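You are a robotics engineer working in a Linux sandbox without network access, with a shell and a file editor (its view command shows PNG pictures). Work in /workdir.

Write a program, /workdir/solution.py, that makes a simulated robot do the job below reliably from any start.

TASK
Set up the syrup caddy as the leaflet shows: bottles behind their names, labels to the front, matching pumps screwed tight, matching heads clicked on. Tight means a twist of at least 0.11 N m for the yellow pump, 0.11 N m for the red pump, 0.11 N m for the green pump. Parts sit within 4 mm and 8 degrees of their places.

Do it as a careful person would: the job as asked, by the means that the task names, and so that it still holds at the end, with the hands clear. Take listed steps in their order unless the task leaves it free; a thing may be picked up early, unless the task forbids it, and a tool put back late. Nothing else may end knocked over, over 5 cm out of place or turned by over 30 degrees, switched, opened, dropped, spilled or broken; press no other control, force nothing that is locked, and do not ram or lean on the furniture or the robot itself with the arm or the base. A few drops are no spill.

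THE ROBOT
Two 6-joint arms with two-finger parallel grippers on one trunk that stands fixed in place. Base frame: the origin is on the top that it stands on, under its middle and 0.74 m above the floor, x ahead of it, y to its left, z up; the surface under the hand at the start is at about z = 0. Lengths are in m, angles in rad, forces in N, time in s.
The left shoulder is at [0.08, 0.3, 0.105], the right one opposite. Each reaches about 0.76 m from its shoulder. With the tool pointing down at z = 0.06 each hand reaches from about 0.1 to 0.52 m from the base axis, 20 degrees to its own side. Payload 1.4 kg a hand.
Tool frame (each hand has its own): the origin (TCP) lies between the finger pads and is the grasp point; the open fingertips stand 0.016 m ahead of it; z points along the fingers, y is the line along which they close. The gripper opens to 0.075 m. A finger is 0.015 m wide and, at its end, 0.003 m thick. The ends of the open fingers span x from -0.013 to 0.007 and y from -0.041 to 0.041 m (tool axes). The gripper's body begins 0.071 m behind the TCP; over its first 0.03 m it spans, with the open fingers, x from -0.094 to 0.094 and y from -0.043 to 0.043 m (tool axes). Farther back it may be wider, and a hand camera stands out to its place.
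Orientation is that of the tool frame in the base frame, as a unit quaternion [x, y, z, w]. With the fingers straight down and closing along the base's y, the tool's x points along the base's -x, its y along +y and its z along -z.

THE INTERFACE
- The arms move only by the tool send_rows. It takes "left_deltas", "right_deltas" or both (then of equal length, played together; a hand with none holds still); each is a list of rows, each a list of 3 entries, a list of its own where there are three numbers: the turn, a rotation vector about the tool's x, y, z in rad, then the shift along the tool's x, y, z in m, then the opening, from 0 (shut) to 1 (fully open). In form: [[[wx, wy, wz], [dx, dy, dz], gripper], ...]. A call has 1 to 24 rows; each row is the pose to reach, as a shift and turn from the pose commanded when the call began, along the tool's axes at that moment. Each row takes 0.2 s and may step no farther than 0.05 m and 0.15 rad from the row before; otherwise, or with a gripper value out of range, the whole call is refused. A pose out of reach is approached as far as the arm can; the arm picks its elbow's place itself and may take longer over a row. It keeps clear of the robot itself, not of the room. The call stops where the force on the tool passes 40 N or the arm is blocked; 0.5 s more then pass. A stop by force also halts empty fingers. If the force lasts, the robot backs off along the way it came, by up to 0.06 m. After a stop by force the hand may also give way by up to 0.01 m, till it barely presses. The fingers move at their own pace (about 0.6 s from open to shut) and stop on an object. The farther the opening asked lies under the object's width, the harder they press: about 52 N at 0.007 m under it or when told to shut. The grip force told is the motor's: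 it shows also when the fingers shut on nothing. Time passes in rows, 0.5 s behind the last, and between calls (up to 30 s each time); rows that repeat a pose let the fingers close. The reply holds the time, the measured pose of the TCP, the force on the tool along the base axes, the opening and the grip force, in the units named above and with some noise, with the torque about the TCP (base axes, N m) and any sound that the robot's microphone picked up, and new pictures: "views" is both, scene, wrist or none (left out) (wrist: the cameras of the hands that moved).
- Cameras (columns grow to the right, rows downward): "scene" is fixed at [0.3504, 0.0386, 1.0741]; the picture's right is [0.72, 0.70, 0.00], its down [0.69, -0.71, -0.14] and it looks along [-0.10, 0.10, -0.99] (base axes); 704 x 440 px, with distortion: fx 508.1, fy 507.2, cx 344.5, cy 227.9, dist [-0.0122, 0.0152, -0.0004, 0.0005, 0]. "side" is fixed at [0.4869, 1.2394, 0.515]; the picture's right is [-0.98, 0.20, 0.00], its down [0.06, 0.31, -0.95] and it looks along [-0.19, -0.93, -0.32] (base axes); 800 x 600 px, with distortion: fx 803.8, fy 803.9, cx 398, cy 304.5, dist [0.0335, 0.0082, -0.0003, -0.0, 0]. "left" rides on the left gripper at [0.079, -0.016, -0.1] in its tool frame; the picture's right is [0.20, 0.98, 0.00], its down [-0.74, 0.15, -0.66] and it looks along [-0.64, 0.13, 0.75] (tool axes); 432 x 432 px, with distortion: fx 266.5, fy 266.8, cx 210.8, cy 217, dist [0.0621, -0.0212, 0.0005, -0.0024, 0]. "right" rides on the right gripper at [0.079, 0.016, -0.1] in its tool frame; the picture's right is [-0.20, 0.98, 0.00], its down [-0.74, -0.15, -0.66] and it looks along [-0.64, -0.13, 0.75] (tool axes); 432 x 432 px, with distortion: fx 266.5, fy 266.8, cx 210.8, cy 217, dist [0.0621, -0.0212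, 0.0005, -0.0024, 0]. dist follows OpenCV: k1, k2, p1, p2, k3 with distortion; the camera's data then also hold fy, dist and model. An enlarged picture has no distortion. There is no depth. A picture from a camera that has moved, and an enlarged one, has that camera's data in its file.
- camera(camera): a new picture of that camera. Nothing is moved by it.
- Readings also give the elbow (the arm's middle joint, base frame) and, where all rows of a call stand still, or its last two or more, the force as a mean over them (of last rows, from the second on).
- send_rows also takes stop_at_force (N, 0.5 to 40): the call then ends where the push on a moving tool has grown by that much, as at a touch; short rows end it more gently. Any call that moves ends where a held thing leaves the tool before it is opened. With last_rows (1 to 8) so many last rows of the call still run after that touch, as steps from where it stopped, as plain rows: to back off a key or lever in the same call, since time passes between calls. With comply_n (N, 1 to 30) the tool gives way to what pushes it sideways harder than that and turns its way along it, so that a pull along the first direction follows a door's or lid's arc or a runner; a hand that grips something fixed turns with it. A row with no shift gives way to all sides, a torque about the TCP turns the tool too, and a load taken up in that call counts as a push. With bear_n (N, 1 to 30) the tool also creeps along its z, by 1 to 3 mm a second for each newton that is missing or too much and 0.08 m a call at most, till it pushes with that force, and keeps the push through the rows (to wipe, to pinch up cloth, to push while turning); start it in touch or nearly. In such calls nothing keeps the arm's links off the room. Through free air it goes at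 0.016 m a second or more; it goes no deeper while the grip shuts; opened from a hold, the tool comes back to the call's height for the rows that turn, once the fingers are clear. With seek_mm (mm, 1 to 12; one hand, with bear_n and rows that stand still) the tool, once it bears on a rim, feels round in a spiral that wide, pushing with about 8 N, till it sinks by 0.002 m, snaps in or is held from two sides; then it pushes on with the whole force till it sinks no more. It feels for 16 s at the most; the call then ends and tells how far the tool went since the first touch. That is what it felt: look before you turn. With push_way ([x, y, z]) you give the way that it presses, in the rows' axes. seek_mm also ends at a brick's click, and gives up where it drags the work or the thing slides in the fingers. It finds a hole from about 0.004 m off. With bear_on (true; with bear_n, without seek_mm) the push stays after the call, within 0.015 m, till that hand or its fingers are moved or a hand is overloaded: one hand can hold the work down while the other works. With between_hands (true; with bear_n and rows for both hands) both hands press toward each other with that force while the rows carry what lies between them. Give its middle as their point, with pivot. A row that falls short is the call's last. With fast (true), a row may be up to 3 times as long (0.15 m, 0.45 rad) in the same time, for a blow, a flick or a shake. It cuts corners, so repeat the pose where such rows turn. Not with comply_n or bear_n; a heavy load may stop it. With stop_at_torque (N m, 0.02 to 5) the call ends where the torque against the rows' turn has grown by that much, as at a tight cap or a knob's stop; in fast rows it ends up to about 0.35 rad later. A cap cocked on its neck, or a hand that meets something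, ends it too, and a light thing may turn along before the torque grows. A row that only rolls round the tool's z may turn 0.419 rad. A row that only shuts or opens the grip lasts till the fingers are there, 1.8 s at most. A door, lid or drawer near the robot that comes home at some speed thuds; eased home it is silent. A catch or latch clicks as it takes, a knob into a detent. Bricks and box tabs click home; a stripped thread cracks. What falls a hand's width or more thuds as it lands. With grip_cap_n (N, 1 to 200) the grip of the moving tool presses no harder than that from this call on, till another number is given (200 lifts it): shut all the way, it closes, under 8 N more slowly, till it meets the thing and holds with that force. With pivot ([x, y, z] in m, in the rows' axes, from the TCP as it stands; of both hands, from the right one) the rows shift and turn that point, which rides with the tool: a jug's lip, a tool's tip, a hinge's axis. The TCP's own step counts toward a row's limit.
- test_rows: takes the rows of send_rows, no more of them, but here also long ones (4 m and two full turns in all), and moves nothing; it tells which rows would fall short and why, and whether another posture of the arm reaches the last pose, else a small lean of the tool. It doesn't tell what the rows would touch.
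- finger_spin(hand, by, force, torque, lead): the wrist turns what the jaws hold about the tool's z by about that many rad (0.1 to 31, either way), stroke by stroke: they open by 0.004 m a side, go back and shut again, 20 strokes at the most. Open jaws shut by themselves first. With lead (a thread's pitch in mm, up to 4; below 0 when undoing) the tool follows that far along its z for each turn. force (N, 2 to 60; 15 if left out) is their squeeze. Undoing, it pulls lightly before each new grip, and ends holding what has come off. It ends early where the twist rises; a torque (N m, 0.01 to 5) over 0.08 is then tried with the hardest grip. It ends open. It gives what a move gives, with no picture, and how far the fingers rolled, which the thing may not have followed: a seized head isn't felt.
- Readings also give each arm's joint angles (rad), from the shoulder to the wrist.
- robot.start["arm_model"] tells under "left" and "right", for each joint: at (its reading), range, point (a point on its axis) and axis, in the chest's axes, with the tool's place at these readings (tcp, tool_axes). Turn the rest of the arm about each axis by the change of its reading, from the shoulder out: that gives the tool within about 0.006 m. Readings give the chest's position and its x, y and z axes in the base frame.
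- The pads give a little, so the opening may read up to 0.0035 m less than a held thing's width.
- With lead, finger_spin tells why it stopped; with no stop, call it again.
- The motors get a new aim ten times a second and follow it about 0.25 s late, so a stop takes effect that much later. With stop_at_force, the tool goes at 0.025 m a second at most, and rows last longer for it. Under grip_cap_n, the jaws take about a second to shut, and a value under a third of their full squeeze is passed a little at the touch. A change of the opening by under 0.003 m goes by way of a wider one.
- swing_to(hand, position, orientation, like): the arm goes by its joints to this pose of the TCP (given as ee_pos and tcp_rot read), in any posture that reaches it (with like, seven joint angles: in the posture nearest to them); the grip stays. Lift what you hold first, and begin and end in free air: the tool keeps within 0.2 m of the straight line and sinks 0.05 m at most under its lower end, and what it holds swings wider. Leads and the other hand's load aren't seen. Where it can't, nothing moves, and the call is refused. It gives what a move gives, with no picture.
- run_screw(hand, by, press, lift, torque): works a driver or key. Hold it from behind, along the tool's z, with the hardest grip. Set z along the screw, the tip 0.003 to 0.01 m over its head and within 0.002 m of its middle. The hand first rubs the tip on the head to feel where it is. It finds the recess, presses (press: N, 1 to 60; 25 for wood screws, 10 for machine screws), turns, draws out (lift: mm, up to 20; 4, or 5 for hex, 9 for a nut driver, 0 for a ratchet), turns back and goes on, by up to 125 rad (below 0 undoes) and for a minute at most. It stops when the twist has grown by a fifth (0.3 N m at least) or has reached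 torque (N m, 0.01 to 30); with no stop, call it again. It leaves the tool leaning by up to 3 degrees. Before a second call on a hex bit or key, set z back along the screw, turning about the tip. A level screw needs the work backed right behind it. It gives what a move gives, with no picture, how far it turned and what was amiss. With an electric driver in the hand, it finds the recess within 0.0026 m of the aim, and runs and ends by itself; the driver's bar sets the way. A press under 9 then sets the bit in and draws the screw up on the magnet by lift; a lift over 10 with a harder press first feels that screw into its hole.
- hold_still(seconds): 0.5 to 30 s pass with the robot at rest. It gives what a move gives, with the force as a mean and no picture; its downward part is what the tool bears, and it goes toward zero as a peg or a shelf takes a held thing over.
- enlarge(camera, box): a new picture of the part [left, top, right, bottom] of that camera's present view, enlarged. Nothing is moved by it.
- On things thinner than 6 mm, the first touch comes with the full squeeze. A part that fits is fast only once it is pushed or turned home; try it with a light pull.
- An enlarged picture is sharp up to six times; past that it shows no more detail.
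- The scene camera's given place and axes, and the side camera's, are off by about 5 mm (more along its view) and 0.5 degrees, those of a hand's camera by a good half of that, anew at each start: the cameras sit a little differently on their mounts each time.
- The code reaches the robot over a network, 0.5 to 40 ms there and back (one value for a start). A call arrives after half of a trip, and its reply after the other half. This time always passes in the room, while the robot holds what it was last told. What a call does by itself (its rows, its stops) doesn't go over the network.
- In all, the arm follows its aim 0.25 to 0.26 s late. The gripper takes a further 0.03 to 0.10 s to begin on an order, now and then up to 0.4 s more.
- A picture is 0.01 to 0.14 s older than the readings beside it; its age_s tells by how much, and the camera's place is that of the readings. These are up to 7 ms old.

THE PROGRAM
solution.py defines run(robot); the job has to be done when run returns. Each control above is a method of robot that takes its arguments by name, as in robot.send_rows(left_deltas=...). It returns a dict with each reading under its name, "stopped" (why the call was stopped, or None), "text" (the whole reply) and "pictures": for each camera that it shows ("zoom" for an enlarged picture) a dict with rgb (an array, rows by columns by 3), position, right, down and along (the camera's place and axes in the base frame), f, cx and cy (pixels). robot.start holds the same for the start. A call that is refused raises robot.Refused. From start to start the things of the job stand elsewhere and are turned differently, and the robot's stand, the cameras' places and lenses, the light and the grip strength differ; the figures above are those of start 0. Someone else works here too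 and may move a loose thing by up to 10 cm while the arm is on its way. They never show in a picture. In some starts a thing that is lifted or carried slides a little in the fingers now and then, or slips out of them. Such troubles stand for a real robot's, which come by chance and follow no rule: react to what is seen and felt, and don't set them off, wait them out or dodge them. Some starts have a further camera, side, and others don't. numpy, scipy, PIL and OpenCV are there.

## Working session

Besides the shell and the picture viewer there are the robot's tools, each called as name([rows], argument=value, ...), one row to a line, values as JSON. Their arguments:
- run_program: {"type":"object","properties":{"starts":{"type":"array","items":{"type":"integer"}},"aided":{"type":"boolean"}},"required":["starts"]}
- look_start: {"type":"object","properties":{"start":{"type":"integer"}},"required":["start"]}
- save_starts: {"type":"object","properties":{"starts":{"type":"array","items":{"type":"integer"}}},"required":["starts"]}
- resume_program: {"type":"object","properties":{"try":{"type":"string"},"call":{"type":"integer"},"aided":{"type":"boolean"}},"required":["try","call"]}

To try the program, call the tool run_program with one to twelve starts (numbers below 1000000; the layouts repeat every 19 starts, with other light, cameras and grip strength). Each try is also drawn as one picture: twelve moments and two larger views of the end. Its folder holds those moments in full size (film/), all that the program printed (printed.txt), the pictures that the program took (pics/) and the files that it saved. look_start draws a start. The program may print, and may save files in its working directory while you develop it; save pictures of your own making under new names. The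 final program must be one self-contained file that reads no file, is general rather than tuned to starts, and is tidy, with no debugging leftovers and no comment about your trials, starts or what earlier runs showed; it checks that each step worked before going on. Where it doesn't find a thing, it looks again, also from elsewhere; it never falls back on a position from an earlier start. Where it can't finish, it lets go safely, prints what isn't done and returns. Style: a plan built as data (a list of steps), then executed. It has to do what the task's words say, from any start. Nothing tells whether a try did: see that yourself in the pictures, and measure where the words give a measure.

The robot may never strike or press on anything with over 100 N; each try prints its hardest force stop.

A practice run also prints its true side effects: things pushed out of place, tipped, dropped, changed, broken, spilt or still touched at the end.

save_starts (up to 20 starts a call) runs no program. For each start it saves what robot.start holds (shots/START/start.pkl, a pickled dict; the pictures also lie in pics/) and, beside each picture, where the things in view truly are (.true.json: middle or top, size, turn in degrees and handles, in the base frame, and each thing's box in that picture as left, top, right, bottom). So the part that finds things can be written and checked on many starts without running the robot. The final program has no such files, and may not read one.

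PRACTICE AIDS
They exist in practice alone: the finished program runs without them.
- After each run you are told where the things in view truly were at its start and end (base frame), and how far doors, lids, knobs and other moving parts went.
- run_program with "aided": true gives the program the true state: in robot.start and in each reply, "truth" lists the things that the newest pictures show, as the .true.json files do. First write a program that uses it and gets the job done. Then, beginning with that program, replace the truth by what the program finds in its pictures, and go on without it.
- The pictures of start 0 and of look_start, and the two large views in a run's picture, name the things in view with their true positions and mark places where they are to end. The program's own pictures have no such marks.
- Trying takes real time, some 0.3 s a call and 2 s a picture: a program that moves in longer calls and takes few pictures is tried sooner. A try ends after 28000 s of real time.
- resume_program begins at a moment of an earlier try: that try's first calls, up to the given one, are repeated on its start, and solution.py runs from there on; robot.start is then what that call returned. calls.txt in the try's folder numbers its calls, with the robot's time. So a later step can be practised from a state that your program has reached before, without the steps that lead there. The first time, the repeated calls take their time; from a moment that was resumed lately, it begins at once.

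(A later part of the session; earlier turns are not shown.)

run_program(starts=[140,141,148,177,133,135,136,138,146,149,150,151], aided=true)

```text
start 140: the program ran to its end; ended at 878 s after 541 calls; force stops 0; side effects: none; picture: runs/032_start140/film.png
truly, at the start (base frame, m): small vanilla bottle middle [0.467, 0.38, 0.062], turned 96.0 degrees; small cherry bottle middle [0.4, 0.028, 0.062], turned -152.0 degrees; small mint bottle middle [0.487, 0.075, 0.062], turned -134.0 degrees; yellow pump middle [0.22, -0.125, 0.089], turned -128.0 degrees; yellow pump head middle [0.201, -0.001, 0.011], turned -49.0 degrees; red pump middle [0.296, -0.027, 0.089], turned -128.0 degrees; red pump head middle [0.146, 0.082, 0.011], turned -140.0 degrees; green pump middle [0.258, -0.076, 0.089], turned -128.0 degrees; green pump head middle [0.092, -0.1, 0.011], turned -159.0 degrees; syrup caddy middle [0.315, 0.145, 0.018], turned -135.0 degrees; pump stand middle [0.258, -0.076, 0.056], turned -128.0 degrees; syrup leaflet middle [0.534, -0.106, 0.133], turned -138.0 degrees
truly, at the end (base frame, m): small vanilla bottle middle [0.378, 0.209, 0.071], turned -137.0 degrees; small cherry bottle middle [0.315, 0.145, 0.071], turned -137.0 degrees; small mint bottle middle [0.251, 0.081, 0.071], turned -137.0 degrees; yellow pump middle [0.378, 0.209, 0.096], turned -79.0 degrees; yellow pump head middle [0.37, 0.217, 0.165], turned -136.0 degrees; red pump middle [0.315, 0.145, 0.096], turned -108.0 degrees; red pump head middle [0.306, 0.153, 0.165], turned -135.0 degrees; green pump middle [0.251, 0.081, 0.096], turned -107.0 degrees; green pump head middle [0.242, 0.09, 0.165], turned -134.0 degrees; syrup leaflet middle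 [0.534, -0.106, 0.133], turned -138.0 degrees; pump stand middle [0.258, -0.076, 0.056], turned -128.0 degrees
Could not put the yellow pump into its bottle: the left arm does not reach that far. 146
The caddy is set up.

start 141: the program ran to its end; ended at 946 s after 716 calls; force stops 0; side effects: none; picture: runs/032_start141/film.png
truly, at the start (base frame, m): small vanilla bottle middle [0.392, 0.26, 0.062], turned -153.0 degrees; small cherry bottle middle [0.353, 0.099, 0.062], turned -7.0 degrees; small mint bottle middle [0.503, 0.131, 0.062], turned -98.0 degrees; yellow pump middle [0.218, -0.133, 0.089], turned -120.0 degrees; yellow pump head middle [0.108, 0.026, 0.011], turned -150.0 degrees; red pump middle [0.279, -0.026, 0.089], turned -120.0 degrees; red pump head middle [0.087, -0.052, 0.011], turned -123.0 degrees; green pump middle [0.249, -0.08, 0.089], turned -120.0 degrees; green pump head middle [0.049, 0.103, 0.011], turned -144.0 degrees; syrup caddy middle [0.244, 0.145, 0.018], turned -135.0 degrees; pump stand middle [0.249, -0.08, 0.056], turned -120.0 degrees; syrup leaflet middle [0.572, -0.053, 0.133], turned -131.0 degrees
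truly, at the end (base frame, m): small vanilla bottle middle [0.308, 0.208, 0.071], turned -137.0 degrees; small cherry bottle middle [0.244, 0.145, 0.071], turned -137.0 degrees; small mint bottle middle [0.18, 0.082, 0.071], turned -137.0 degrees; yellow pump middle [0.308, 0.208, 0.096], turned -60.0 degrees; yellow pump head middle [0.299, 0.217, 0.165], turned -135.0 degrees; red pump middle [0.244, 0.145, 0.096], turned -94.0 degrees; red pump head middle [0.236, 0.153, 0.165], turned -135.0 degrees; green pump middle [0.18, 0.082, 0.096], turned -122.0 degrees; green pump head middle [0.172, 0.09, 0.165], turned -135.0 degrees; pump stand middle [0.249, -0.08, 0.056], turned -120.0 degrees; syrup leaflet middle [0.572, -0.053, 0.133], turned -131.0 degrees
Could not click the red head on: the red head is not where it was thought to be. 614
The caddy is set up.

start 148: the program ran to its end; ended at 1080 s after 891 calls; force stops 0; side effects: none; picture: runs/032_start148/film.png
truly, at the start (base frame, m): small vanilla bottle middle [0.379, 0.327, 0.062], turned -131.0 degrees; small cherry bottle middle [0.449, 0.057, 0.062], turned 37.0 degrees; small mint bottle middle [0.538, 0.132, 0.062], turned -34.0 degrees; yellow pump middle [0.304, -0.113, 0.089], turned -142.0 degrees; yellow pump head middle [0.096, 0.072, 0.011], turned -161.0 degrees; red pump middle [0.402, -0.037, 0.089], turned -142.0 degrees; red pump head middle [0.104, -0.051, 0.011], turned -81.0 degrees; green pump middle [0.353, -0.075, 0.089], turned -142.0 degrees; green pump head middle [0.019, -0.106, 0.011], turned -166.0 degrees; syrup caddy middle [0.279, 0.11, 0.018], turned -135.0 degrees; pump stand middle [0.353, -0.075, 0.056], turned -142.0 degrees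; syrup leaflet middle [0.526, -0.16, 0.133], turned -137.0 degrees
truly, at the end (base frame, m): small vanilla bottle middle [0.343, 0.173, 0.071], turned -136.0 degrees; small cherry bottle middle [0.28, 0.11, 0.071], turned -137.0 degrees; small mint bottle middle [0.216, 0.046, 0.071], turned -138.0 degrees; yellow pump middle [0.343, 0.173, 0.096], turned -108.0 degrees; yellow pump head middle [0.335, 0.182, 0.165], turned -135.0 degrees; red pump middle [0.28, 0.11, 0.096], turned -136.0 degrees; red pump head middle [0.271, 0.118, 0.165], turned -136.0 degrees; green pump middle [0.216, 0.046, 0.096], turned -152.0 degrees; green pump head middle [0.207, 0.054, 0.165], turned -135.0 degrees; syrup leaflet middle [0.526, -0.16, 0.133], turned -137.0 degrees; pump stand middle [0.353, -0.075, 0.056], turned -142.0 degrees
Could not click the yellow head on: the yellow head is not where it was thought to be. 596
The caddy is set up.

start 177: the program ran to its end; ended at 917 s after 961 calls; force stops 0; side effects: none; picture: runs/032_start177/film.png
truly, at the start (base frame, m): small vanilla bottle middle [0.378, 0.469, 0.062], turned 34.0 degrees; small cherry bottle middle [0.445, 0.194, 0.062], turned -154.0 degrees; small mint bottle middle [0.473, 0.304, 0.062], turned 44.0 degrees; yellow pump middle [0.278, 0.043, 0.089], turned -153.0 degrees; yellow pump head middle [0.132, 0.237, 0.011], turned -172.0 degrees; red pump middle [0.388, 0.099, 0.089], turned -153.0 degrees; red pump head middle [0.117, 0.089, 0.011], turned -122.0 degrees; green pump middle [0.333, 0.071, 0.089], turned -153.0 degrees; green pump head middle [0.189, -0.04, 0.011], turned -147.0 degrees; syrup caddy middle [0.279, 0.251, 0.018], turned -135.0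 degrees; pump stand middle [0.333, 0.071, 0.056], turned -153.0 degrees; syrup leaflet middle [0.495, -0.065, 0.133], turned -139.0 degrees
truly, at the end (base frame, m): small vanilla bottle middle [0.343, 0.314, 0.071], turned -136.0 degrees; small cherry bottle middle [0.279, 0.251, 0.071], turned -137.0 degrees; small mint bottle middle [0.216, 0.187, 0.071], turned -137.0 degrees; yellow pump middle [0.343, 0.314, 0.096], turned -109.0 degrees; yellow pump head middle [0.334, 0.323, 0.165], turned -135.0 degrees; red pump middle [0.279, 0.251, 0.096], turned -138.0 degrees; red pump head middle [0.271, 0.259, 0.165], turned -135.0 degrees; green pump middle [0.216, 0.187, 0.096], turned -151.0 degrees; green pump head middle [0.207, 0.196, 0.165], turned -135.0 degrees; syrup caddy middle [0.279, 0.251, 0.018], turned -135.0 degrees; syrup leaflet middle [0.495, -0.065, 0.133], turned -139.0 degrees
Could not get the yellow head within reach: the hand does not get down to the yellow head. 303
The caddy is set up.

start 133: the program ran to its end; ended at 790 s after 654 calls; force stops 0; side effects: none; picture: runs/032_start133/film.png
truly, at the start (base frame, m): small vanilla bottle middle [0.407, 0.279, 0.062], turned 78.0 degrees; small cherry bottle middle [0.424, 0.051, 0.062], turned -137.0 degrees; small mint bottle middle [0.497, 0.243, 0.062], turned -151.0 degrees; yellow pump middle [0.232, -0.161, 0.089], turned -130.0 degrees; yellow pump head middle [0.109, 0.015, 0.011], turned -149.0 degrees; red pump middle [0.312, -0.066, 0.089], turned -130.0 degrees; red pump head middle [0.156, -0.101, 0.011], turned -93.0 degrees; green pump middle [0.272, -0.113, 0.089], turned -130.0 degrees; green pump head middle [0.027, -0.116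, 0.011], turned -126.0 degrees; syrup caddy middle [0.279, 0.11, 0.018], turned -135.0 degrees; pump stand middle [0.272, -0.113, 0.056], turned -130.0 degrees; syrup leaflet middle [0.524, -0.146, 0.133], turned -141.0 degrees
truly, at the end (base frame, m): small vanilla bottle middle [0.343, 0.173, 0.071], turned -137.0 degrees; small cherry bottle middle [0.279, 0.11, 0.071], turned -137.0 degrees; small mint bottle middle [0.31, 0.029, 0.025], turned 41.0 degrees; yellow pump middle [0.343, 0.173, 0.096], turned -79.0 degrees; yellow pump head middle [0.334, 0.181, 0.165], turned -135.0 degrees; red pump middle [0.279, 0.11, 0.096], turned -122.0 degrees; red pump head middle [0.271, 0.118, 0.165], turned -135.0 degrees; green pump middle [0.272, -0.113, 0.089], turned -130.0 degrees; green pump head middle [0.027, -0.116, 0.011], turned -126.0 degrees; syrup leaflet middle [0.524, -0.146, 0.133], turned -141.0 degrees; pump stand middle [0.272, -0.113, 0.056], turned -130.0 degrees
Could not stand the green bottle behind its name: the left arm was stopped: stopped in row 16 (left hand): the held thing left the tool; the commanded pose is now the measured one. 207
Could not stand the green bottle behind its name: no hand can take the green bottle to its place. 227
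Could not stand the green bottle behind its name: no hand can take the green bottle to its place. 236
Could not stand the green bottle behind its name: no hand can take the green bottle to its place. 245
Could not stand the green bottle behind its name: no hand can take the green bottle to its place. 254
Could not click the yellow head on: the yellow head is not where it was thought to be. 466
Not done: stand the green bottle behind its name; put the green pump into its bottle; screw the green pump tight; click the green head on.

start 135: the program ran to its end; ended at 949 s after 668 calls; force stops 0; side effects: none; picture: runs/032_start135/film.png
truly, at the start (base frame, m): small vanilla bottle middle [0.379, 0.367, 0.062], turned -47.0 degrees; small cherry bottle middle [0.438, 0.103, 0.062], turned 100.0 degrees; small mint bottle middle [0.541, 0.237, 0.062], turned 51.0 degrees; yellow pump middle [0.294, -0.071, 0.089], turned -164.0 degrees; yellow pump head middle [0.121, 0.098, 0.011], turned -131.0 degrees; red pump middle [0.413, -0.036, 0.089], turned -164.0 degrees; red pump head middle [0.158, 0.008, 0.011], turned 80.0 degrees; green pump middle [0.354, -0.054, 0.089], turned -164.0 degrees; green pump head middle [0.108, -0.056, 0.011], turned -107.0 degrees; syrup caddy middle [0.315, 0.145, 0.018], turned -135.0 degrees; pump stand middle [0.354, -0.054, 0.056], turned -164.0 degrees; syrup leaflet middle [0.566, -0.127, 0.133], turned -136.0 degrees
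truly, at the end (base frame, m): small vanilla bottle middle [0.378, 0.208, 0.071], turned -137.0 degrees; small cherry bottle middle [0.315, 0.145, 0.071], turned -137.0 degrees; small mint bottle middle [0.251, 0.081, 0.071], turned -137.0 degrees; yellow pump middle [0.378, 0.208, 0.096], turned -120.0 degrees; yellow pump head middle [0.37, 0.217, 0.165], turned -136.0 degrees; red pump middle [0.315, 0.145, 0.096], turned -136.0 degrees; red pump head middle [0.306, 0.153, 0.165], turned -135.0 degrees; green pump middle [0.251, 0.081, 0.096], turned -167.0 degrees; green pump head middle [0.243, 0.09, 0.165], turned -135.0 degrees; pump stand middle [0.354, -0.054, 0.056], turned -164.0 degrees; syrup leaflet middle [0.566, -0.127, 0.133], turned -136.0 degrees
The caddy is set up.

start 136: the program ran to its end; ended at 1034 s after 812 calls; force stops 0; side effects: none; picture: runs/032_start136/film.png
truly, at the start (base frame, m): small vanilla bottle middle [0.439, 0.37, 0.062], turned -128.0 degrees; small cherry bottle middle [0.464, 0.176, 0.062], turned -19.0 degrees; small mint bottle middle [0.535, 0.275, 0.062], turned -151.0 degrees; yellow pump middle [0.255, -0.03, 0.089], turned -143.0 degrees; yellow pump head middle [0.148, 0.216, 0.011], turned -152.0 degrees; red pump middle [0.354, 0.045, 0.089], turned -143.0 degrees; red pump head middle [0.103, 0.143, 0.011], turned -122.0 degrees; green pump middle [0.304, 0.007, 0.089], turned -143.0 degrees; green pump head middle [0.153, -0.048, 0.011], turned -131.0 degrees; syrup caddy middle [0.315, 0.216, 0.018], turned -135.0 degrees; pump stand middle [0.304, 0.007, 0.056], turned -143.0 degrees; syrup leaflet middle [0.562, -0.025, 0.133], turned -127.0 degrees
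truly, at the end (base frame, m): small vanilla bottle middle [0.378, 0.279, 0.071], turned -137.0 degrees; small cherry bottle middle [0.315, 0.216, 0.071], turned -137.0 degrees; small mint bottle middle [0.251, 0.152, 0.071], turned -137.0 degrees; yellow pump middle [0.378, 0.279, 0.096], turned -78.0 degrees; yellow pump head middle [0.37, 0.288, 0.165], turned -135.0 degrees; red pump middle [0.315, 0.216, 0.096], turned -121.0 degrees; red pump head middle [0.306, 0.224, 0.165], turned -135.0 degrees; green pump middle [0.251, 0.152, 0.096], turned -137.0 degrees; green pump head middle [0.242, 0.161, 0.165], turned -135.0 degrees; pump stand middle [0.304, 0.007, 0.056], turned -143.0 degrees; syrup leaflet middle [0.562, -0.025, 0.133], turned -127.0 degrees
Could not click the green head on: the green head is not where it was thought to be. 724
The caddy is set up.

start 138: the program ran to its end; ended at 1198 s after 787 calls; force stops 0; side effects: none; picture: runs/032_start138/film.png
truly, at the start (base frame, m): small vanilla bottle middle [0.331, 0.384, 0.062], turned -79.0 degrees; small cherry bottle middle [0.463, 0.158, 0.062], turned -158.0 degrees; small mint bottle middle [0.553, 0.309, 0.062], turned 52.0 degrees; yellow pump middle [0.278, 0.009, 0.089], turned -143.0 degrees; yellow pump head middle [0.136, 0.21, 0.011], turned -179.0 degrees; red pump middle [0.378, 0.083, 0.089], turned -143.0 degrees; red pump head middle [0.158, 0.046, 0.011], turned -152.0 degrees; green pump middle [0.328, 0.046, 0.089], turned -143.0 degrees; green pump head middle [0.13, 0.002, 0.011], turned -125.0 degrees; syrup caddy middle [0.315, 0.216, 0.018], turned -135.0 degrees; pump stand middle [0.328, 0.046, 0.056], turned -143.0 degrees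; syrup leaflet middle [0.539, -0.088, 0.133], turned -136.0 degrees
truly, at the end (base frame, m): small vanilla bottle middle [0.378, 0.279, 0.071], turned -137.0 degrees; small cherry bottle middle [0.315, 0.216, 0.071], turned -137.0 degrees; small mint bottle middle [0.251, 0.152, 0.071], turned -137.0 degrees; yellow pump middle [0.378, 0.279, 0.096], turned -86.0 degrees; yellow pump head middle [0.136, 0.21, 0.011], turned -179.0 degrees; red pump middle [0.315, 0.216, 0.096], turned -131.0 degrees; red pump head middle [0.306, 0.224, 0.165], turned -135.0 degrees; green pump middle [0.251, 0.152, 0.096], turned -127.0 degrees; green pump head middle [0.243, 0.16, 0.165], turned -135.0 degrees
Could not get the yellow head within reach: the yellow head is not where it was thought to be. 115
Could not get the yellow head within reach: the yellow head is not where it was thought to be. 158
Could not get the yellow head within reach: the yellow head is not where it was thought to be. 184
Could not get the yellow head within reach: no hand can take the yellow head to its place. 202
Could not get the yellow head within reach: no hand can take the yellow head to its place. 211
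Could not click the yellow head on: no hand can take the yellow head to its place. 662
Could not click the yellow head on: no hand can take the yellow head to its place. 742
Could not click the yellow head on: no hand can take the yellow head to its place. 751
Could not click the yellow head on: no hand can take the yellow head to its place. 760
Could not click the yellow head on: no hand can take the yellow head to its place. 769
Not done: click the yellow head on.

start 146: the program ran to its end; ended at 984 s after 715 calls; force stops 0; side effects: none; picture: runs/032_start146/film.png
truly, at the start (base frame, m): small vanilla bottle middle [0.461, 0.224, 0.062], turned 54.0 degrees; small cherry bottle middle [0.398, 0.124, 0.062], turned -46.0 degrees; small mint bottle middle [0.495, 0.395, 0.062], turned -120.0 degrees; yellow pump middle [0.225, -0.07, 0.089], turned -127.0 degrees; yellow pump head middle [0.164, 0.114, 0.011], turned -56.0 degrees; red pump middle [0.3, 0.028, 0.089], turned -127.0 degrees; red pump head middle [0.067, 0.049, 0.011], turned -117.0 degrees; green pump middle [0.262, -0.021, 0.089], turned -127.0 degrees; green pump head middle [0.124, 0.002, 0.011], turned 77.0 degrees; syrup caddy middle [0.315, 0.216, 0.018], turned -135.0 degrees; syrup leaflet middle [0.463, -0.088, 0.133], turned -136.0 degrees; pump stand middle [0.262, -0.021, 0.056], turned -127.0 degrees
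truly, at the end (base frame, m): small vanilla bottle middle [0.379, 0.279, 0.071], turned -136.0 degrees; small cherry bottle middle [0.315, 0.216, 0.071], turned -138.0 degrees; small mint bottle middle [0.251, 0.152, 0.071], turned -138.0 degrees; yellow pump middle [0.379, 0.279, 0.096], turned -61.0 degrees; yellow pump head middle [0.37, 0.287, 0.165], turned -135.0 degrees; red pump middle [0.315, 0.216, 0.096], turned -93.0 degrees; red pump head middle [0.306, 0.224, 0.165], turned -135.0 degrees; green pump middle [0.251, 0.152, 0.096], turned -123.0 degrees; green pump head middle [0.243, 0.161, 0.165], turned -135.0 degrees; syrup leaflet middle [0.463, -0.088, 0.133], turned -136.0 degrees; pump stand middle [0.262, -0.021, 0.056], turned -127.0 degrees
Could not click the green head on: the green head is not where it was thought to be. 583
The caddy is set up.

start 149: the program ran to its end; ended at 1082 s after 1017 calls; force stops 0; side effects: none; picture: runs/032_start149/film.png
truly, at the start (base frame, m): small vanilla bottle middle [0.37, 0.387, 0.062], turned -118.0 degrees; small cherry bottle middle [0.448, 0.099, 0.062], turned -124.0 degrees; small mint bottle middle [0.496, 0.276, 0.062], turned 38.0 degrees; yellow pump middle [0.242, -0.026, 0.089], turned -163.0 degrees; yellow pump head middle [0.093, 0.162, 0.011], turned 26.0 degrees; red pump middle [0.36, 0.01, 0.089], turned -163.0 degrees; red pump head middle [0.072, 0.092, 0.011], turned -154.0 degrees; green pump middle [0.301, -0.008, 0.089], turned -163.0 degrees; green pump head middle [0.144, -0.111, 0.011], turned -129.0 degrees; syrup caddy middle [0.279, 0.18, 0.018], turned -135.0 degrees; pump stand middle [0.301, -0.008, 0.056], turned -163.0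 degrees; syrup leaflet middle [0.544, -0.075, 0.133], turned -131.0 degrees
truly, at the end (base frame, m): small vanilla bottle middle [0.343, 0.244, 0.071], turned -137.0 degrees; small cherry bottle middle [0.28, 0.18, 0.071], turned -136.0 degrees; small mint bottle middle [0.216, 0.117, 0.071], turned -137.0 degrees; yellow pump middle [0.343, 0.244, 0.096], turned -119.0 degrees; yellow pump head middle [0.334, 0.252, 0.165], turned -135.0 degrees; red pump middle [0.28, 0.18, 0.096], turned -151.0 degrees; red pump head middle [0.271, 0.189, 0.165], turned -135.0 degrees; green pump middle [0.216, 0.117, 0.096], turned -151.0 degrees; green pump head middle [0.207, 0.125, 0.165], turned -134.0 degrees; syrup leaflet middle [0.544, -0.075, 0.133], turned -131.0 degrees; pump stand middle [0.301, -0.008, 0.056], turned -163.0 degrees
Could not get the red head within reach: the right arm fell short of a pose. 358
Could not get the red head within reach: the red head is not where it was thought to be. 453
The caddy is set up.

start 150: the program ran to its end; ended at 993 s after 769 calls; force stops 0; side effects: none; picture: runs/032_start150/film.png
truly, at the start (base frame, m): small vanilla bottle middle [0.456, 0.37, 0.062], turned -103.0 degrees; small cherry bottle middle [0.429, 0.167, 0.062], turned 34.0 degrees; small mint bottle middle [0.584, 0.257, 0.062], turned -100.0 degrees; yellow pump middle [0.298, -0.023, 0.089], turned -113.0 degrees; yellow pump head middle [0.115, 0.18, 0.011], turned -178.0 degrees; red pump middle [0.347, 0.091, 0.089], turned -113.0 degrees; red pump head middle [0.07, 0.076, 0.011], turned -94.0 degrees; green pump middle [0.322, 0.034, 0.089], turned -113.0 degrees; green pump head middle [0.158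, -0.078, 0.011], turned -108.0 degrees; syrup caddy middle [0.315, 0.216, 0.018], turned -135.0 degrees; pump stand middle [0.322, 0.034, 0.056], turned -113.0 degrees; syrup leaflet middle [0.561, -0.038, 0.133], turned -137.0 degrees
truly, at the end (base frame, m): small vanilla bottle middle [0.378, 0.279, 0.071], turned -138.0 degrees; small cherry bottle middle [0.315, 0.216, 0.071], turned -136.0 degrees; small mint bottle middle [0.251, 0.152, 0.071], turned -136.0 degrees; yellow pump middle [0.378, 0.279, 0.096], turned -63.0 degrees; yellow pump head middle [0.37, 0.288, 0.165], turned -135.0 degrees; red pump middle [0.315, 0.216, 0.096], turned -90.0 degrees; red pump head middle [0.307, 0.224, 0.165], turned -135.0 degrees; green pump middle [0.251, 0.152, 0.096], turned -107.0 degrees; green pump head middle [0.243, 0.161, 0.165], turned -136.0 degrees
Could not click the yellow head on: the yellow head is not where it was thought to be. 567
The caddy is set up.

start 151: the program ran to its end; ended at 843 s after 528 calls; force stops 0; side effects: none; picture: runs/032_start151/film.png
truly, at the start (base frame, m): small vanilla bottle middle [0.48, 0.379, 0.062], turned 86.0 degrees; small cherry bottle middle [0.403, 0.157, 0.062], turned -118.0 degrees; small mint bottle middle [0.569, 0.209, 0.062], turned 179.0 degrees; yellow pump middle [0.259, -0.042, 0.089], turned -142.0 degrees; yellow pump head middle [0.182, 0.1, 0.011], turned -157.0 degrees; red pump middle [0.356, 0.035, 0.089], turned -142.0 degrees; red pump head middle [0.05, 0.106, 0.011], turned -125.0 degrees; green pump middle [0.307, -0.004, 0.089], turned -142.0 degrees; green pump head middle [0.134, -0.047, 0.011], turned -123.0 degrees; syrup caddy middle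 [0.315, 0.216, 0.018], turned -135.0 degrees; pump stand middle [0.307, -0.004, 0.056], turned -142.0 degrees; syrup leaflet middle [0.535, -0.057, 0.133], turned -133.0 degrees
truly, at the end (base frame, m): small vanilla bottle middle [0.378, 0.279, 0.071], turned -137.0 degrees; small cherry bottle middle [0.315, 0.216, 0.071], turned -137.0 degrees; small mint bottle middle [0.251, 0.152, 0.071], turned -137.0 degrees; yellow pump middle [0.378, 0.279, 0.096], turned -79.0 degrees; yellow pump head middle [0.37, 0.288, 0.165], turned -135.0 degrees; red pump middle [0.315, 0.216, 0.096], turned -123.0 degrees; red pump head middle [0.306, 0.224, 0.165], turned -135.0 degrees; green pump middle [0.251, 0.152, 0.096], turned -126.0 degrees; green pump head middle [0.243, 0.16, 0.165], turned -134.0 degrees; syrup leaflet middle [0.535, -0.057, 0.133], turned -133.0 degrees; pump stand middle [0.307, -0.004, 0.056], turned -142.0 degrees
The caddy is set up.
```

```bash
cd /workdir; for s in 141 148 136 146 150 133 149; do echo $s; grep -B1 "TROUBLE.*not where" runs/032_start$s/say.txt | grep "#" | cut -c1-150; done; grep -v label runs/032_start138/say.txt | awk '/STEP find/,/STEP stand the y/' | grep -v "STEP free\|leaflet\|STEP look" | cut -c1-150 | head -48
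```

```text
141
 #613 [0.1 -0.3 -0.2] s87 f99 | rh[0.07 0.08 0.08 0.07 0.08 0.07 0.06] d[0 -0 0 0 0 0] e[13.4 -80.4 0 -3.2]
148
 #595 [-0 0.1 0.1] c68 s84 gb88 gh97 rh100 f89 | yh[0.00 0.00 0.00 0.00 0.00 0.01 0.00] d[-0 0 0 -0 0 0] e[14.5 71.6 0 -10 ]
136
 #723 [0.1 -0 -0 ] c92 s55 f98 | gh[0.00 0.00 0.00 0.00 0.00 0.00 0.00] d[-0 0 -0 -0 -0 0] e[-88 25.5 -0.1 9.5]
146
 #582 [-0 0 -0] f90 | gh[0.37 0.35 0.31 0.32 0.26 0.24 0.35] d[-0 0 -0 -0 -0 -0] e[3.7 2 0.9 43.4]
150
 #566 [0.1 0 0.1] c57 s100 gh100 rh100 f97 | yh[0.00 0.00 0.00 0.00 0.13 0.13 0.00] d[-0.1 0.1 -0 -0 0 -0 ] e[31.4 -77.2 0.2 -20.9]
133
 #465 [-0 -0 0] c61 s100 rh95 f76 | yh[0.00 0.02 0.00 0.00 0.00 0.00 0.00] d[0 0 -0 0 -0 -0] e[-79.5 22.6 -0.4 4 ]
149
 #452 [0 0 -0] c89 f93 | rh[0.00 0.00 0.00 0.00 0.00 0.00 0.00] d[0 -0 -0 -0 -0 -0] e[-75.3 -47.9 0.4 6.5]
STEP find everything 4
 search caddy caddy 0.95 [301 220 -0];
 search stand stand 0.82 [317 48 -0];
 search green bottle bottle 0.74 [540 314 0];
 search red bottle bottle 0.77 [450 163 0];
 search yellow bottle bottle 0.87 [319 389 -0];
 search green pump pump 0.93 stand [317 51 111];
 search red pump pump 0.90 stand [367 87 111];
 search yellow pump pump 0.88 stand [267 13 112];
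 search green head head 0.99 [127 -1 0];
 search red head head 0.99 [152 40 -0];
 search yellow head head 0.47 [-126 -226 0];
 search yellow head head 0.63 [-131 -221 -0];
STEP read the names on the caddy 27
 fingers 0.99 {'fingers': np.float64(1.0)}
 #30 [-3.5 12 6.5] c82 s80 gb54 rb79 yb45 rp34 f98 | 
 #33 [1.8 -1.4 -0.3] c100 gb82 rb82 yb92 f88 | 
 #36 [0.3 0 -0.6] c98 s34 gb75 rb82 yb90 gp94 rp89 yp71 f91 | 
STEP get the yellow head within reach 37
 fingers 0.91 {'fingers': np.float64(0.9295774647887324)}
 #49 [4.3 3.5 -0.4] c94 s14 gb81 rb62 yb88 gp90 rp27 f91 | 
 #52 [0.5 -0.9 0 ] c95 s57 gb82 rb81 yb82 gp96 rp9 f96 | 
 #56 [-2.2 0.8 0.7] c95 s21 gb89 rb73 yb80 gp98 rp25 f79 | 
 #112 [-0 0 -0] f68 | yh[0.14 0.19 0.21 0.25 0.19 0.19 0.16] d[0.1 -0 0 0 0 0 ] e[-247.5 -427.5 -0.4 -135.4]
 #114 [-0 0 -0] f68 | yh[0.15 0.21 0.18 0.21 0.13 0.13 0.13] d[0 -0 0 0 0 0] e[-247.4 -427.5 -0.4 -135.4]
TROUBLE the yellow head is not where it was thought to be
 out of place red pump 0.39
 out of place yellow pump 0.3
 out of place red pump 0.39
 out of place yellow pump 0.3
 search red pump pump 0.52 stand [378 89 112];
 search yellow pump pump 0.47 stand [286 7 113];
 search yellow head head 0.65 [-128 -213 -0]; left-si 0.60 [-139 -227 12]; right-s 0.47 [-118 -206 12]; upturne 0.39 [-114 -237 21];
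 search red pump pump 0.50 stand [378 89 112];
 search yellow pump pump 0.49 stand [286 7 113];
 #139 [1.4 0.5 1.8] c87 s32 gb73 rb81 yb88 gp98 f86 | 
 search red pump pump 0.58 stand [379 91 112];
 search yellow pump pump 0.78 stand [282 5 113];
STEP get the red head within reach 141
STEP get the green head within reach 144
STEP get the yellow head within reach 147
 #149 [0 0 0] yh13 f11 | 
 search yellow head
 #155 [-0 0 -0] f99 | yh[0.02 0.20 0.20 0.12 0.18 0.16 0.18] d[-0 -0 0 -0 -0 -0] e[-266.6 -409.5 -0.1 -135.3]
 #157 [-0 0 -0] f99 | yh[0.02 0.20 0.16 0.18 0.17 0.20 0.16] d[-0 0 -0 -0 -0 -0] e[-266.6 -409.5 -0.1 -135.3]
TROUBLE the yellow head is not where it was thought to be
 search yellow head head 0.67 [-128 -214 -0]; left-si 0.62 [-141 -226 12]; right-s 0.52 [-118 -206 12]; upturne 0.45 [-122 -230 21];
STEP get the yellow head within reach 170
```

```bash
cd /workdir/dev; ls; wc -l src/*; cat src/60_world*
```

```text
build.py
calls.py
data.py
e.py
e1.py
e2.py
e3.py
e4.py
e5.py
e6.py
ed.py
f1.py
f2.py
f3.py
f4.py
f5.py
faces.py
fs.py
fs2.py
harness.py
k0.py
kin.py
lab.py
lay.py
lib.py
log.py
m.png
m0.png
m1.png
mont.py
o.pkl
p1.py
p10.py
p11.py
p12.py
p13.py
p14.py
p15.py
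p16.py
p17.py
p18.py
p2.py
p3.py
p4.py
p5.py
p6.py
p7.py
p8.py
p9.py
pr.py
pr2.py
pr3.py
pr4.py
r1.py
r2.py
r3.py
r4.py
r5.py
r51.py
r52.py
r53.py
r54.py
r55.py
r56.py
r57.py
r58.py
r6.py
r7.py
rect.py
replay.py
sc0.png
sc1.png
sc2.png
sc3.png
sd0.png
sd1.png
sd2.png
sl.py
src
src_v1
sum.py
sum2.py
t.py
t2.py
t3.py
t4.py
tq.py
util.py
v1.py
vis0.py
x1.py
x2.py
x3.py
x4.py
x5.py
    11 src/00_head.py
   101 src/10_geom.py
    79 src/15_belief.py
   233 src/20_shapes.py
   309 src/30_vision.py
    55 src/35_reading.py
   252 src/40_arm.py
   163 src/50_paths.py
   297 src/60_world.py
   147 src/65_survey.py
   172 src/70_grasps.py
   527 src/80_job.py
    60 src/90_plan.py
  2406 total


# ---------------------------------------------------------------- the table as the robot knows it

MET = 0.45
ENOUGH_POINTS = 10
MARGIN = 0.018
TALLEST = 0.16
MIDDLE = np.array([0.28, 0.0, 0.0])
PARKED = np.array([(heading, *fold, 0, 0) for heading in np.linspace(-2.4, 2.4, 25)
                   for fold in ((-0.65, 1.45, 1.4), (-0.5, 1.35, 1.4), (-0.1, 1.0, 1.4))])

# How surely a thing sits in its place on each kind of thing, and on the table.
SEATS = {'caddy': spread(1.5, 0.5, 0.4, 2), 'stand': spread(0.8, 0.3, 1.5, 0.01), 'bottle': spread(0.6, 1.5, 1.5, 0.01),
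         'pump': spread(0.6, 1.5, 2, 3)}
ON_TABLE = spread(2.5, 0.2, 0.2, 3)
ASKEW = spread(2.5, 0.5, 2, 4)


def drift(thing):
    """How a thing may have shifted unnoticed: in the fingers, on its seat or on the table."""
    if isinstance(thing.parent, Arm):
        rolls = {'bottle': (0.6, 4, 0.6), 'pump': (1.5, 5, 1.5), 'head': (2, 5, 5)}[thing.kind]
        pads = lever(thing.local[:3, 3])
        return pads @ np.diag(np.r_[np.array([2.5, 0.3, 3]) * MM, np.array(rolls) * DEG] ** 2) @ pads.T
    if thing.parent is not None:
        return 2 * SEATS[thing.parent.kind]
    return 2 * (ASKEW if thing.stance in FALLEN or thing.kind == 'pump' else ON_TABLE)


class World:
    """The arms, the cameras and the things, and the ways to look at them and to get about between them."""

    def __init__(self, robot):
        self.robot, self.belief, self.things = robot, Belief(), {}
        self.arms = [Arm(robot, hand, self.belief) for hand in SHOULDERS]
        self.starts = np.array([arm.at[:3, 3] for arm in self.arms])
        self.scene = Body(View(robot.start['pictures']['scene']).told)
        self.belief.reset(self.scene, spread(5, 8, 0.7, 0.6))
        self.fixtures = [Thing('post', local=np.eye(4)), Thing('pole', local=pose(rot(1, -19.2 * DEG), (-0.01, 0, 0.12)))]
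        self.random, self.trained, self.done, self.lost = np.random.default_rng(1), set(), set(), {}
        self.slots, self.plates, self.faces = {}, np.full((2, 3), -1), {}

    def add(self, thing, covariance, parent=None):
        """Take up a thing that was found; what was known of it before no longer counts."""
        known = self.things.setdefault(thing.name, thing)
        self.belief.put(known, parent, thing.at if parent is None else inv(parent.at) @ thing.at, covariance)
        known.stance = thing.stance
        self.forget(known)
        return known

    def forget(self, thing):
        self.done = {(act, name) for act, name in self.done if name != thing.name}
        self.faces[thing.name] = np.full(4, np.nan)

    def lose(self, thing):
        self.belief.put(thing, None, thing.at, ON_TABLE)
        self.forget(thing)
        self.lost[thing.name] = self.things.pop(thing.name).at[:3, 3] * [1, 1, 0]

    def turn_frame(self, thing, angle):
        """Call another side of a symmetric thing its front; nothing moves by it."""
        turn = pose(rot(2, angle))
        thing.local = thing.local @ turn
        for other in self.things.values():
            if other.parent is thing:
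                other.local = turn.T @ other.local

    def beside(self, thing):
        """The things that neither are this one nor ride on it."""
        thing = self.things.get(thing.name, thing)
        return [other for other in self.things.values() if other is not thing and not other.rides_on(thing)]

    def need(self, name):
        if name not in self.things:
            raise Trouble(f'the {name} has not been found')
        return self.things[name]

    def load_of(self, arm):
        return next((thing for thing in self.things.values() if thing.parent is arm), None)

    def nearest_arm(self, thing):
        return min(self.arms, key=lambda arm: norm(thing.at[:2, 3] - arm.home[:2, 3]))

    def robot_parts(self, but=None):
        return self.fixtures + [part for arm in self.arms if arm is not but for part in arm.links() + [arm.foot]]

    def room(self, arm, opening, without=(), **more):
        things = [thing for thing in self.things.values() if thing not in without and not thing.rides_on(arm)]
        if 'leaflet' in self.things:
            front = level(self.things['leaflet'].at)
            things.append(Thing('wall', local=front @ shift(0, max(place(inv(front), self.starts)[:, 1].max(), 0.1), 0)))
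        return Room(arm, things + self.robot_parts(arm), opening, **more)

    def ground(self, step=0.03):
        """Points of the table within the arms' reach and before the leaflet."""
        spots = np.mgrid[-0.15:0.7:step, -0.6:0.61:step, 0:1].reshape(3, -1).T
        if 'leaflet' in self.things:
            spots = spots[place(inv(level(self.things['leaflet'].at)), spots)[:, 1] < 0]
        gaps = norm(spots[:, None, :2] - [arm.home[:2, 3] for arm in self.arms], axis=-1).min(1)
        return spots[(gaps > 0.05) & (gaps < 0.63)]

    def chances(self, spots):
        """How likely each spot is to hold a missing thing: most so near where one was lost, else near the middle."""
        lost = [at for name, at in self.lost.items() if name not in self.things]
        return sum(weight * np.exp(-(norm(spots - at, axis=1) / width) ** 2)
                   for at, width, weight in [(MIDDLE, 0.28, 1)] + [(at, 0.14, 8) for at in lost])

    def free_spots(self, thing, later):
        """Places on the table, amid the things and the arms' feet, with room around them now and later."""
        standing = [other for world in (self, later) for other in world.things.values() if other.name != thing.name]
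        planes = ConvexHull([body.at[:2, 3] for body in standing + [arm.parent for arm in self.arms]]).equations
        spots = np.mgrid[0:0.6:0.035, -0.6:0.6:0.035, 0:1].reshape(3, -1).T
        spots = spots[(spots[:, :2] @ planes[:, :2].T + planes[:, 2]).max(1) < 0.05]
        for arm in self.arms:
            spots = spots[norm(spots[:, :2] - arm.home[:2, 3], axis=1) > 0.14]
        for other in standing + self.fixtures:
            for solid in other.solids():
                spots = spots[solid.distance(place(inv(other.at), spots + 0.01 * UP)) > 0.055]
        return spots

    def travel(self, arm, goal, opening, floor=0.0):
        """Take the empty hand to a posture."""
        if abs(goal - arm.q).max() > 0.01 or opening != arm.asked:
            room = self.room(arm, max(opening, arm.gap), floor=floor)
            unsure = np.sqrt(np.linalg.eigvalsh(self.belief.doubt([arm])[:3, :3]).max())
            for margin in (min(MARGIN + unsure, 0.04), MARGIN, MARGIN / 3):
                path = joint_path(room, arm.q, goal, margin)
                if path is not None:
                    break
            else:
                raise Trouble('there is no clear way for the hand')
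            arm.asked = opening
            arm.follow(path)

    def park(self, arm, spots=None):
        """Fold the arm up where it leaves most of the table, or of these spots, open from above and to the scene camera."""
        if arm.parked and spots is None:
            return
        spots = self.ground() if spots is None else spots
        postures = PARKED[self.room(arm, FULL_OPENING).clearance(PARKED) > 0.04]
        weights = self.chances(spots)
        costs = [np.average(hidden(self.scene.at[:3, 3], spots, links) + 0.3 * hidden(10 * UP, spots, links), weights=weights)
                 for links in map(arm.links, postures)] + 0.008 * norm(postures - arm.q, axis=1)
        self.travel(arm, postures[np.argmin(costs)], FULL_OPENING, np.clip(arm.at[2, 3] - 0.04, 0, TALLEST))
        arm.parked = True

    def find_fingers(self, arm):
        """Learn how the camera sits on its hand from where it shows the fingers; tells whether it showed both."""
        view, eye, doubt = self.view(arm.hand), arm.camera.at, self.belief.doubt([arm.camera, arm.fingers])
        guesses = likely_poses(view, eye, arm.fingers, [], [arm.fingers.at], 2 * doubt_between(doubt, eye, arm.fingers.at), 5)
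        fit = max((Fit([view], eye, [arm.fingers], doubt, [], 0.015, guess) for guess in guesses), key=lambda fit: fit.merit)
        say('   fingers', round(fit.merit, 2), fit.support)
        if fit.support[arm.fingers.name] > 0.7:
            self.belief.learn([arm.camera, arm.fingers], fit.nudges, fit.covariance)
        return fit.support[arm.fingers.name] > 0.7

    def make_ready(self, arm):
        """Park the other arm and, the first time, learn this arm's errors from a few looks in different postures."""
        for other in self.arms:
            if other is not arm:
                self.park(other)
        if arm in self.trained:
            return
        marks = sorted((self.need('caddy'), self.need('stand')), key=lambda mark: norm(mark.at[:2, 3] - arm.home[:2, 3]))
        sightings = looks = steady = 0
        for near, mark, turn in product((0.22, 0.3), marks, (0.0, 1.2, -1.2, 0.6, -0.6)):
            top = mark.solids()[0]
            points = place(mark.at, top.centre + top.half * [[-0.8, 0, 1.1], [0, 0, 1.1], [0.8, 0, 1.1]])
            posture = self.viewpoint(arm, points, near=near, far=near + 0.08, turn=turn) if sightings < 3 and looks < 6 else None
            if posture is not None:
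                self.travel(arm, posture, FULL_OPENING)
                steady = steady or self.find_fingers(arm)
                sightings += steady and mark in self.look(arm, focus=place(arm.at, np.array([[0, -0.045, 0.02], [0, 0.045, -0.02]])))
                looks += 1
        if sightings < 2:
            arm.forget_errors()
            raise Trouble(f'the {arm.hand} hand does not find its bearings')
        self.trained.add(arm)

    def view(self, name):
        return View(self.robot.camera(camera=name)['pictures'][name])

    def enlarge(self, name, view, camera, points, most):
        """An enlarged view around these points, if that gains anything."""
        pixels = np.clip(view.pixels(camera, points), 0, view.size)
        share = np.clip((np.ptp(pixels, axis=0) / view.size).max() * 1.15 + 0.04, 1 / most, 1)
        if share > 0.75:
            return []
        size = share * view.size
        corner = np.clip((pixels.min(0) + pixels.max(0) - size) / 2, 0, view.size - size)
        box = np.r_[corner, corner + size].round().astype(int).tolist()
        return [View(self.robot.enlarge(camera=name, box=box)['pictures']['zoom'])]

    def observe(self, eye, views, things, blockers, reach):
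        """Fit the things to the views and learn from those that are where they were thought to be."""
        things = list(things)
        while things:
            others = [thing for thing in self.things.values() if thing not in things] + blockers
            fit = Fit(views, eye.at, things, self.belief.doubt([eye, *things]), others, reach)
            met = [thing for thing in things if fit.support[thing.name] >= MET]
            if met == things:
                self.belief.learn([eye, *things], fit.nudges, fit.covariance)
                break
            things = met
        return things

    def track(self, eye, views, thing, blockers, reach):
        """Like observe, for a thing that may have shifted; it is taken to have done so only if that fits clearly better."""
        others, doubt = [other for other in self.things.values() if other is not thing] + blockers, self.belief.doubt([eye, thing])
        view = sharpest_view(views, eye.at, place(thing.at, thing.solids()[0].middle[None])[0])
        wider = doubt + block_diag(np.zeros((6, 6)), thing.effect() @ drift(thing) @ thing.effect().T)

        def shifted(starts):
            guesses = likely_poses(view, eye.at, thing, others, starts, doubt_between(wider, eye.at, thing.at))
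            nearest = [min(starts, key=lambda start: norm(twist(start, guess))) for guess in guesses]
            return [(Fit(views, eye.at, [thing.moved(start)], wider, others, view.span(eye.at, start, 0.0012), guess), start)
                    for start, guess in zip(nearest, guesses)]

        still = Fit(views, eye.at, [thing], doubt, others, reach)
        fit, start = max([(still, thing.at)] + shifted([thing.at]), key=lambda each: each[0].merit + 0.07 * (each[0] is still))
        if thing.stance == 'head' and fit.merit < 0.8:
            best = fit
            fit, start = max([(best, start)] + shifted(spun(thing.at, 20)), key=lambda each: each[0].merit + 0.19 * (each[0] is best))
        if fit.support[thing.name] < MET:
            return []
        if fit is not still:
            thing.local = thing.local @ inv(thing.at) @ start
            self.belief.loosen(thing, drift(thing))
        self.belief.learn([eye, thing], fit.nudges, fit.covariance)
        return [thing]

    def in_view(self, eye, view, things, blockers):
        """Those things of which the view should show enough."""
        seen, camera = [], eye.at
        for thing in things:
            if (thing.at[:3, 3] - camera[:3, 3]) @ camera[:3, 2] > 0.03:
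                others = [other for other in self.things.values() if other is not thing] + blockers
                points = thing.outline(camera[:3, 3], 0.003, others)[0]
                if view.inside(view.pixels(camera, points), 4).sum() >= ENOUGH_POINTS:
                    seen.append(thing)
        return seen

    def look(self, arm, watched=(), focus=None):
        """Look with a hand's camera, closer at the focus points; gives the things that were seen in their places."""
        view = self.view(arm.hand)
        blockers = self.robot_parts(arm)
        parts = [thing for thing in self.things.values() if thing.kind != 'leaflet']
        for thing in parts:
            self.belief.loosen(thing, spread(0.1, 0.05, 0.03, 0.05) * (6 if thing.parent is arm else 1))
        things = self.in_view(arm.camera, view, parts, blockers + [arm.fingers])
        standing = [thing for thing in things if not thing.rides_on(arm)]
        unsure = np.sqrt(np.linalg.eigvalsh(self.belief.doubt([arm.camera])[3:, 3:]).max())
        if standing and unsure > 0.9 * DEG:
            reach = min(4 * unsure, 0.16)
            camera = aim_camera(view, arm.camera.at, standing, blockers + [arm.fingers], reach, 0.7 * reach)
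            self.belief.turn(arm.camera, twist(arm.camera.at, camera)[3:], np.mean([t.at[:3, 3] for t in standing], 0))
        views = [view] + (self.enlarge(arm.hand, view, arm.camera.at, focus, 3) if focus is not None else [])
        seen = self.observe(arm.camera, views, [t for t in things if t not in watched] + [arm.fingers], blockers, 0.05)
        for thing in watched:
            seen += self.track(arm.camera, views, thing, blockers + [arm.fingers], 0.05)
        for thing in seen:
            others = [other for other in self.things.values() if other is not thing] + blockers + [arm.fingers]
            if thing.stance == 'bottle' and thing.parent is not arm:
                scores = [label_score(views, arm.camera.at, thing, face, others) for face in range(4)]
                say('   label', thing.name, thing.stance, np.round(scores, 2), round(yaw_of(thing.at) / DEG))
                self.faces[thing.name] = np.fmax(self.faces[thing.name], scores)
            elif thing.kind == 'caddy':
                plates = np.array([plate_colours(views, arm.camera.at, thing, side, others) for side in range(2)])
                self.plates = np.where(plates < 0, self.plates, plates)
        return seen

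    def viewpoint(self, arm, points, normals=None, near=0.16, far=0.26, turn=None):
        """A clear posture, not far from the present one, whose camera sees many of these points (facing it)."""
        count, middle = 1500, points.mean(0)
        heading = np.arctan2(*(middle - arm.home[:3, 3])[1::-1])
        yaws = heading + (self.random.uniform(-2.0, 2.0, count) if turn is None else turn + self.random.normal(0, 0.2, count))
        tools = tool_pose(np.zeros(3), yaws, self.random.uniform(-10, 45, count) * DEG)
        tipped = rot(2, heading) @ rot(1, -self.random.uniform(0, 30, count) * DEG) @ rot(2, -heading)
        tools = pose(tipped) @ tools
        rays = unit(self.random.normal([-0.33, 0, 0.94], [0.08, 0.15, 0], (count, 3)))
        target = arm.camera.local[:3, 3] + rays * self.random.uniform(near, far, (count, 1))
        tools[:, :3, 3] = middle - np.einsum('nij,nj->ni', tools[:, :3, :3], target)
        q = arm.joints(tools)
        eyes = (tools @ arm.camera.local)[:, :3, 3]
        facing = np.ones((count, len(points))) if normals is None else \
            np.clip(((unit(eyes[:, None] - points) * normals).sum(-1) - 0.2) / 0.25, 0, 1)
        effort = 0.1 * norm(np.nan_to_num(q - arm.q) * [2, 1, 1, 1, 1, 0.4], axis=1)
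        order = np.argsort(effort - facing.mean(1))
        order = order[slack(q[order]) > 0.04][:300]
        order = order[self.room(arm, FULL_OPENING).clearance(q[order]) > 0.03][:40]
        if not len(order):
            return None
        things = list(self.things.values()) + self.fixtures
        shares = np.array([(facing[k] * ~hidden(eyes[k], points, things, 0.0)).mean() for k in order])
        best = (shares - effort[order]).argmax()
        return q[order[best]] if shares[best] > 0 else None
```

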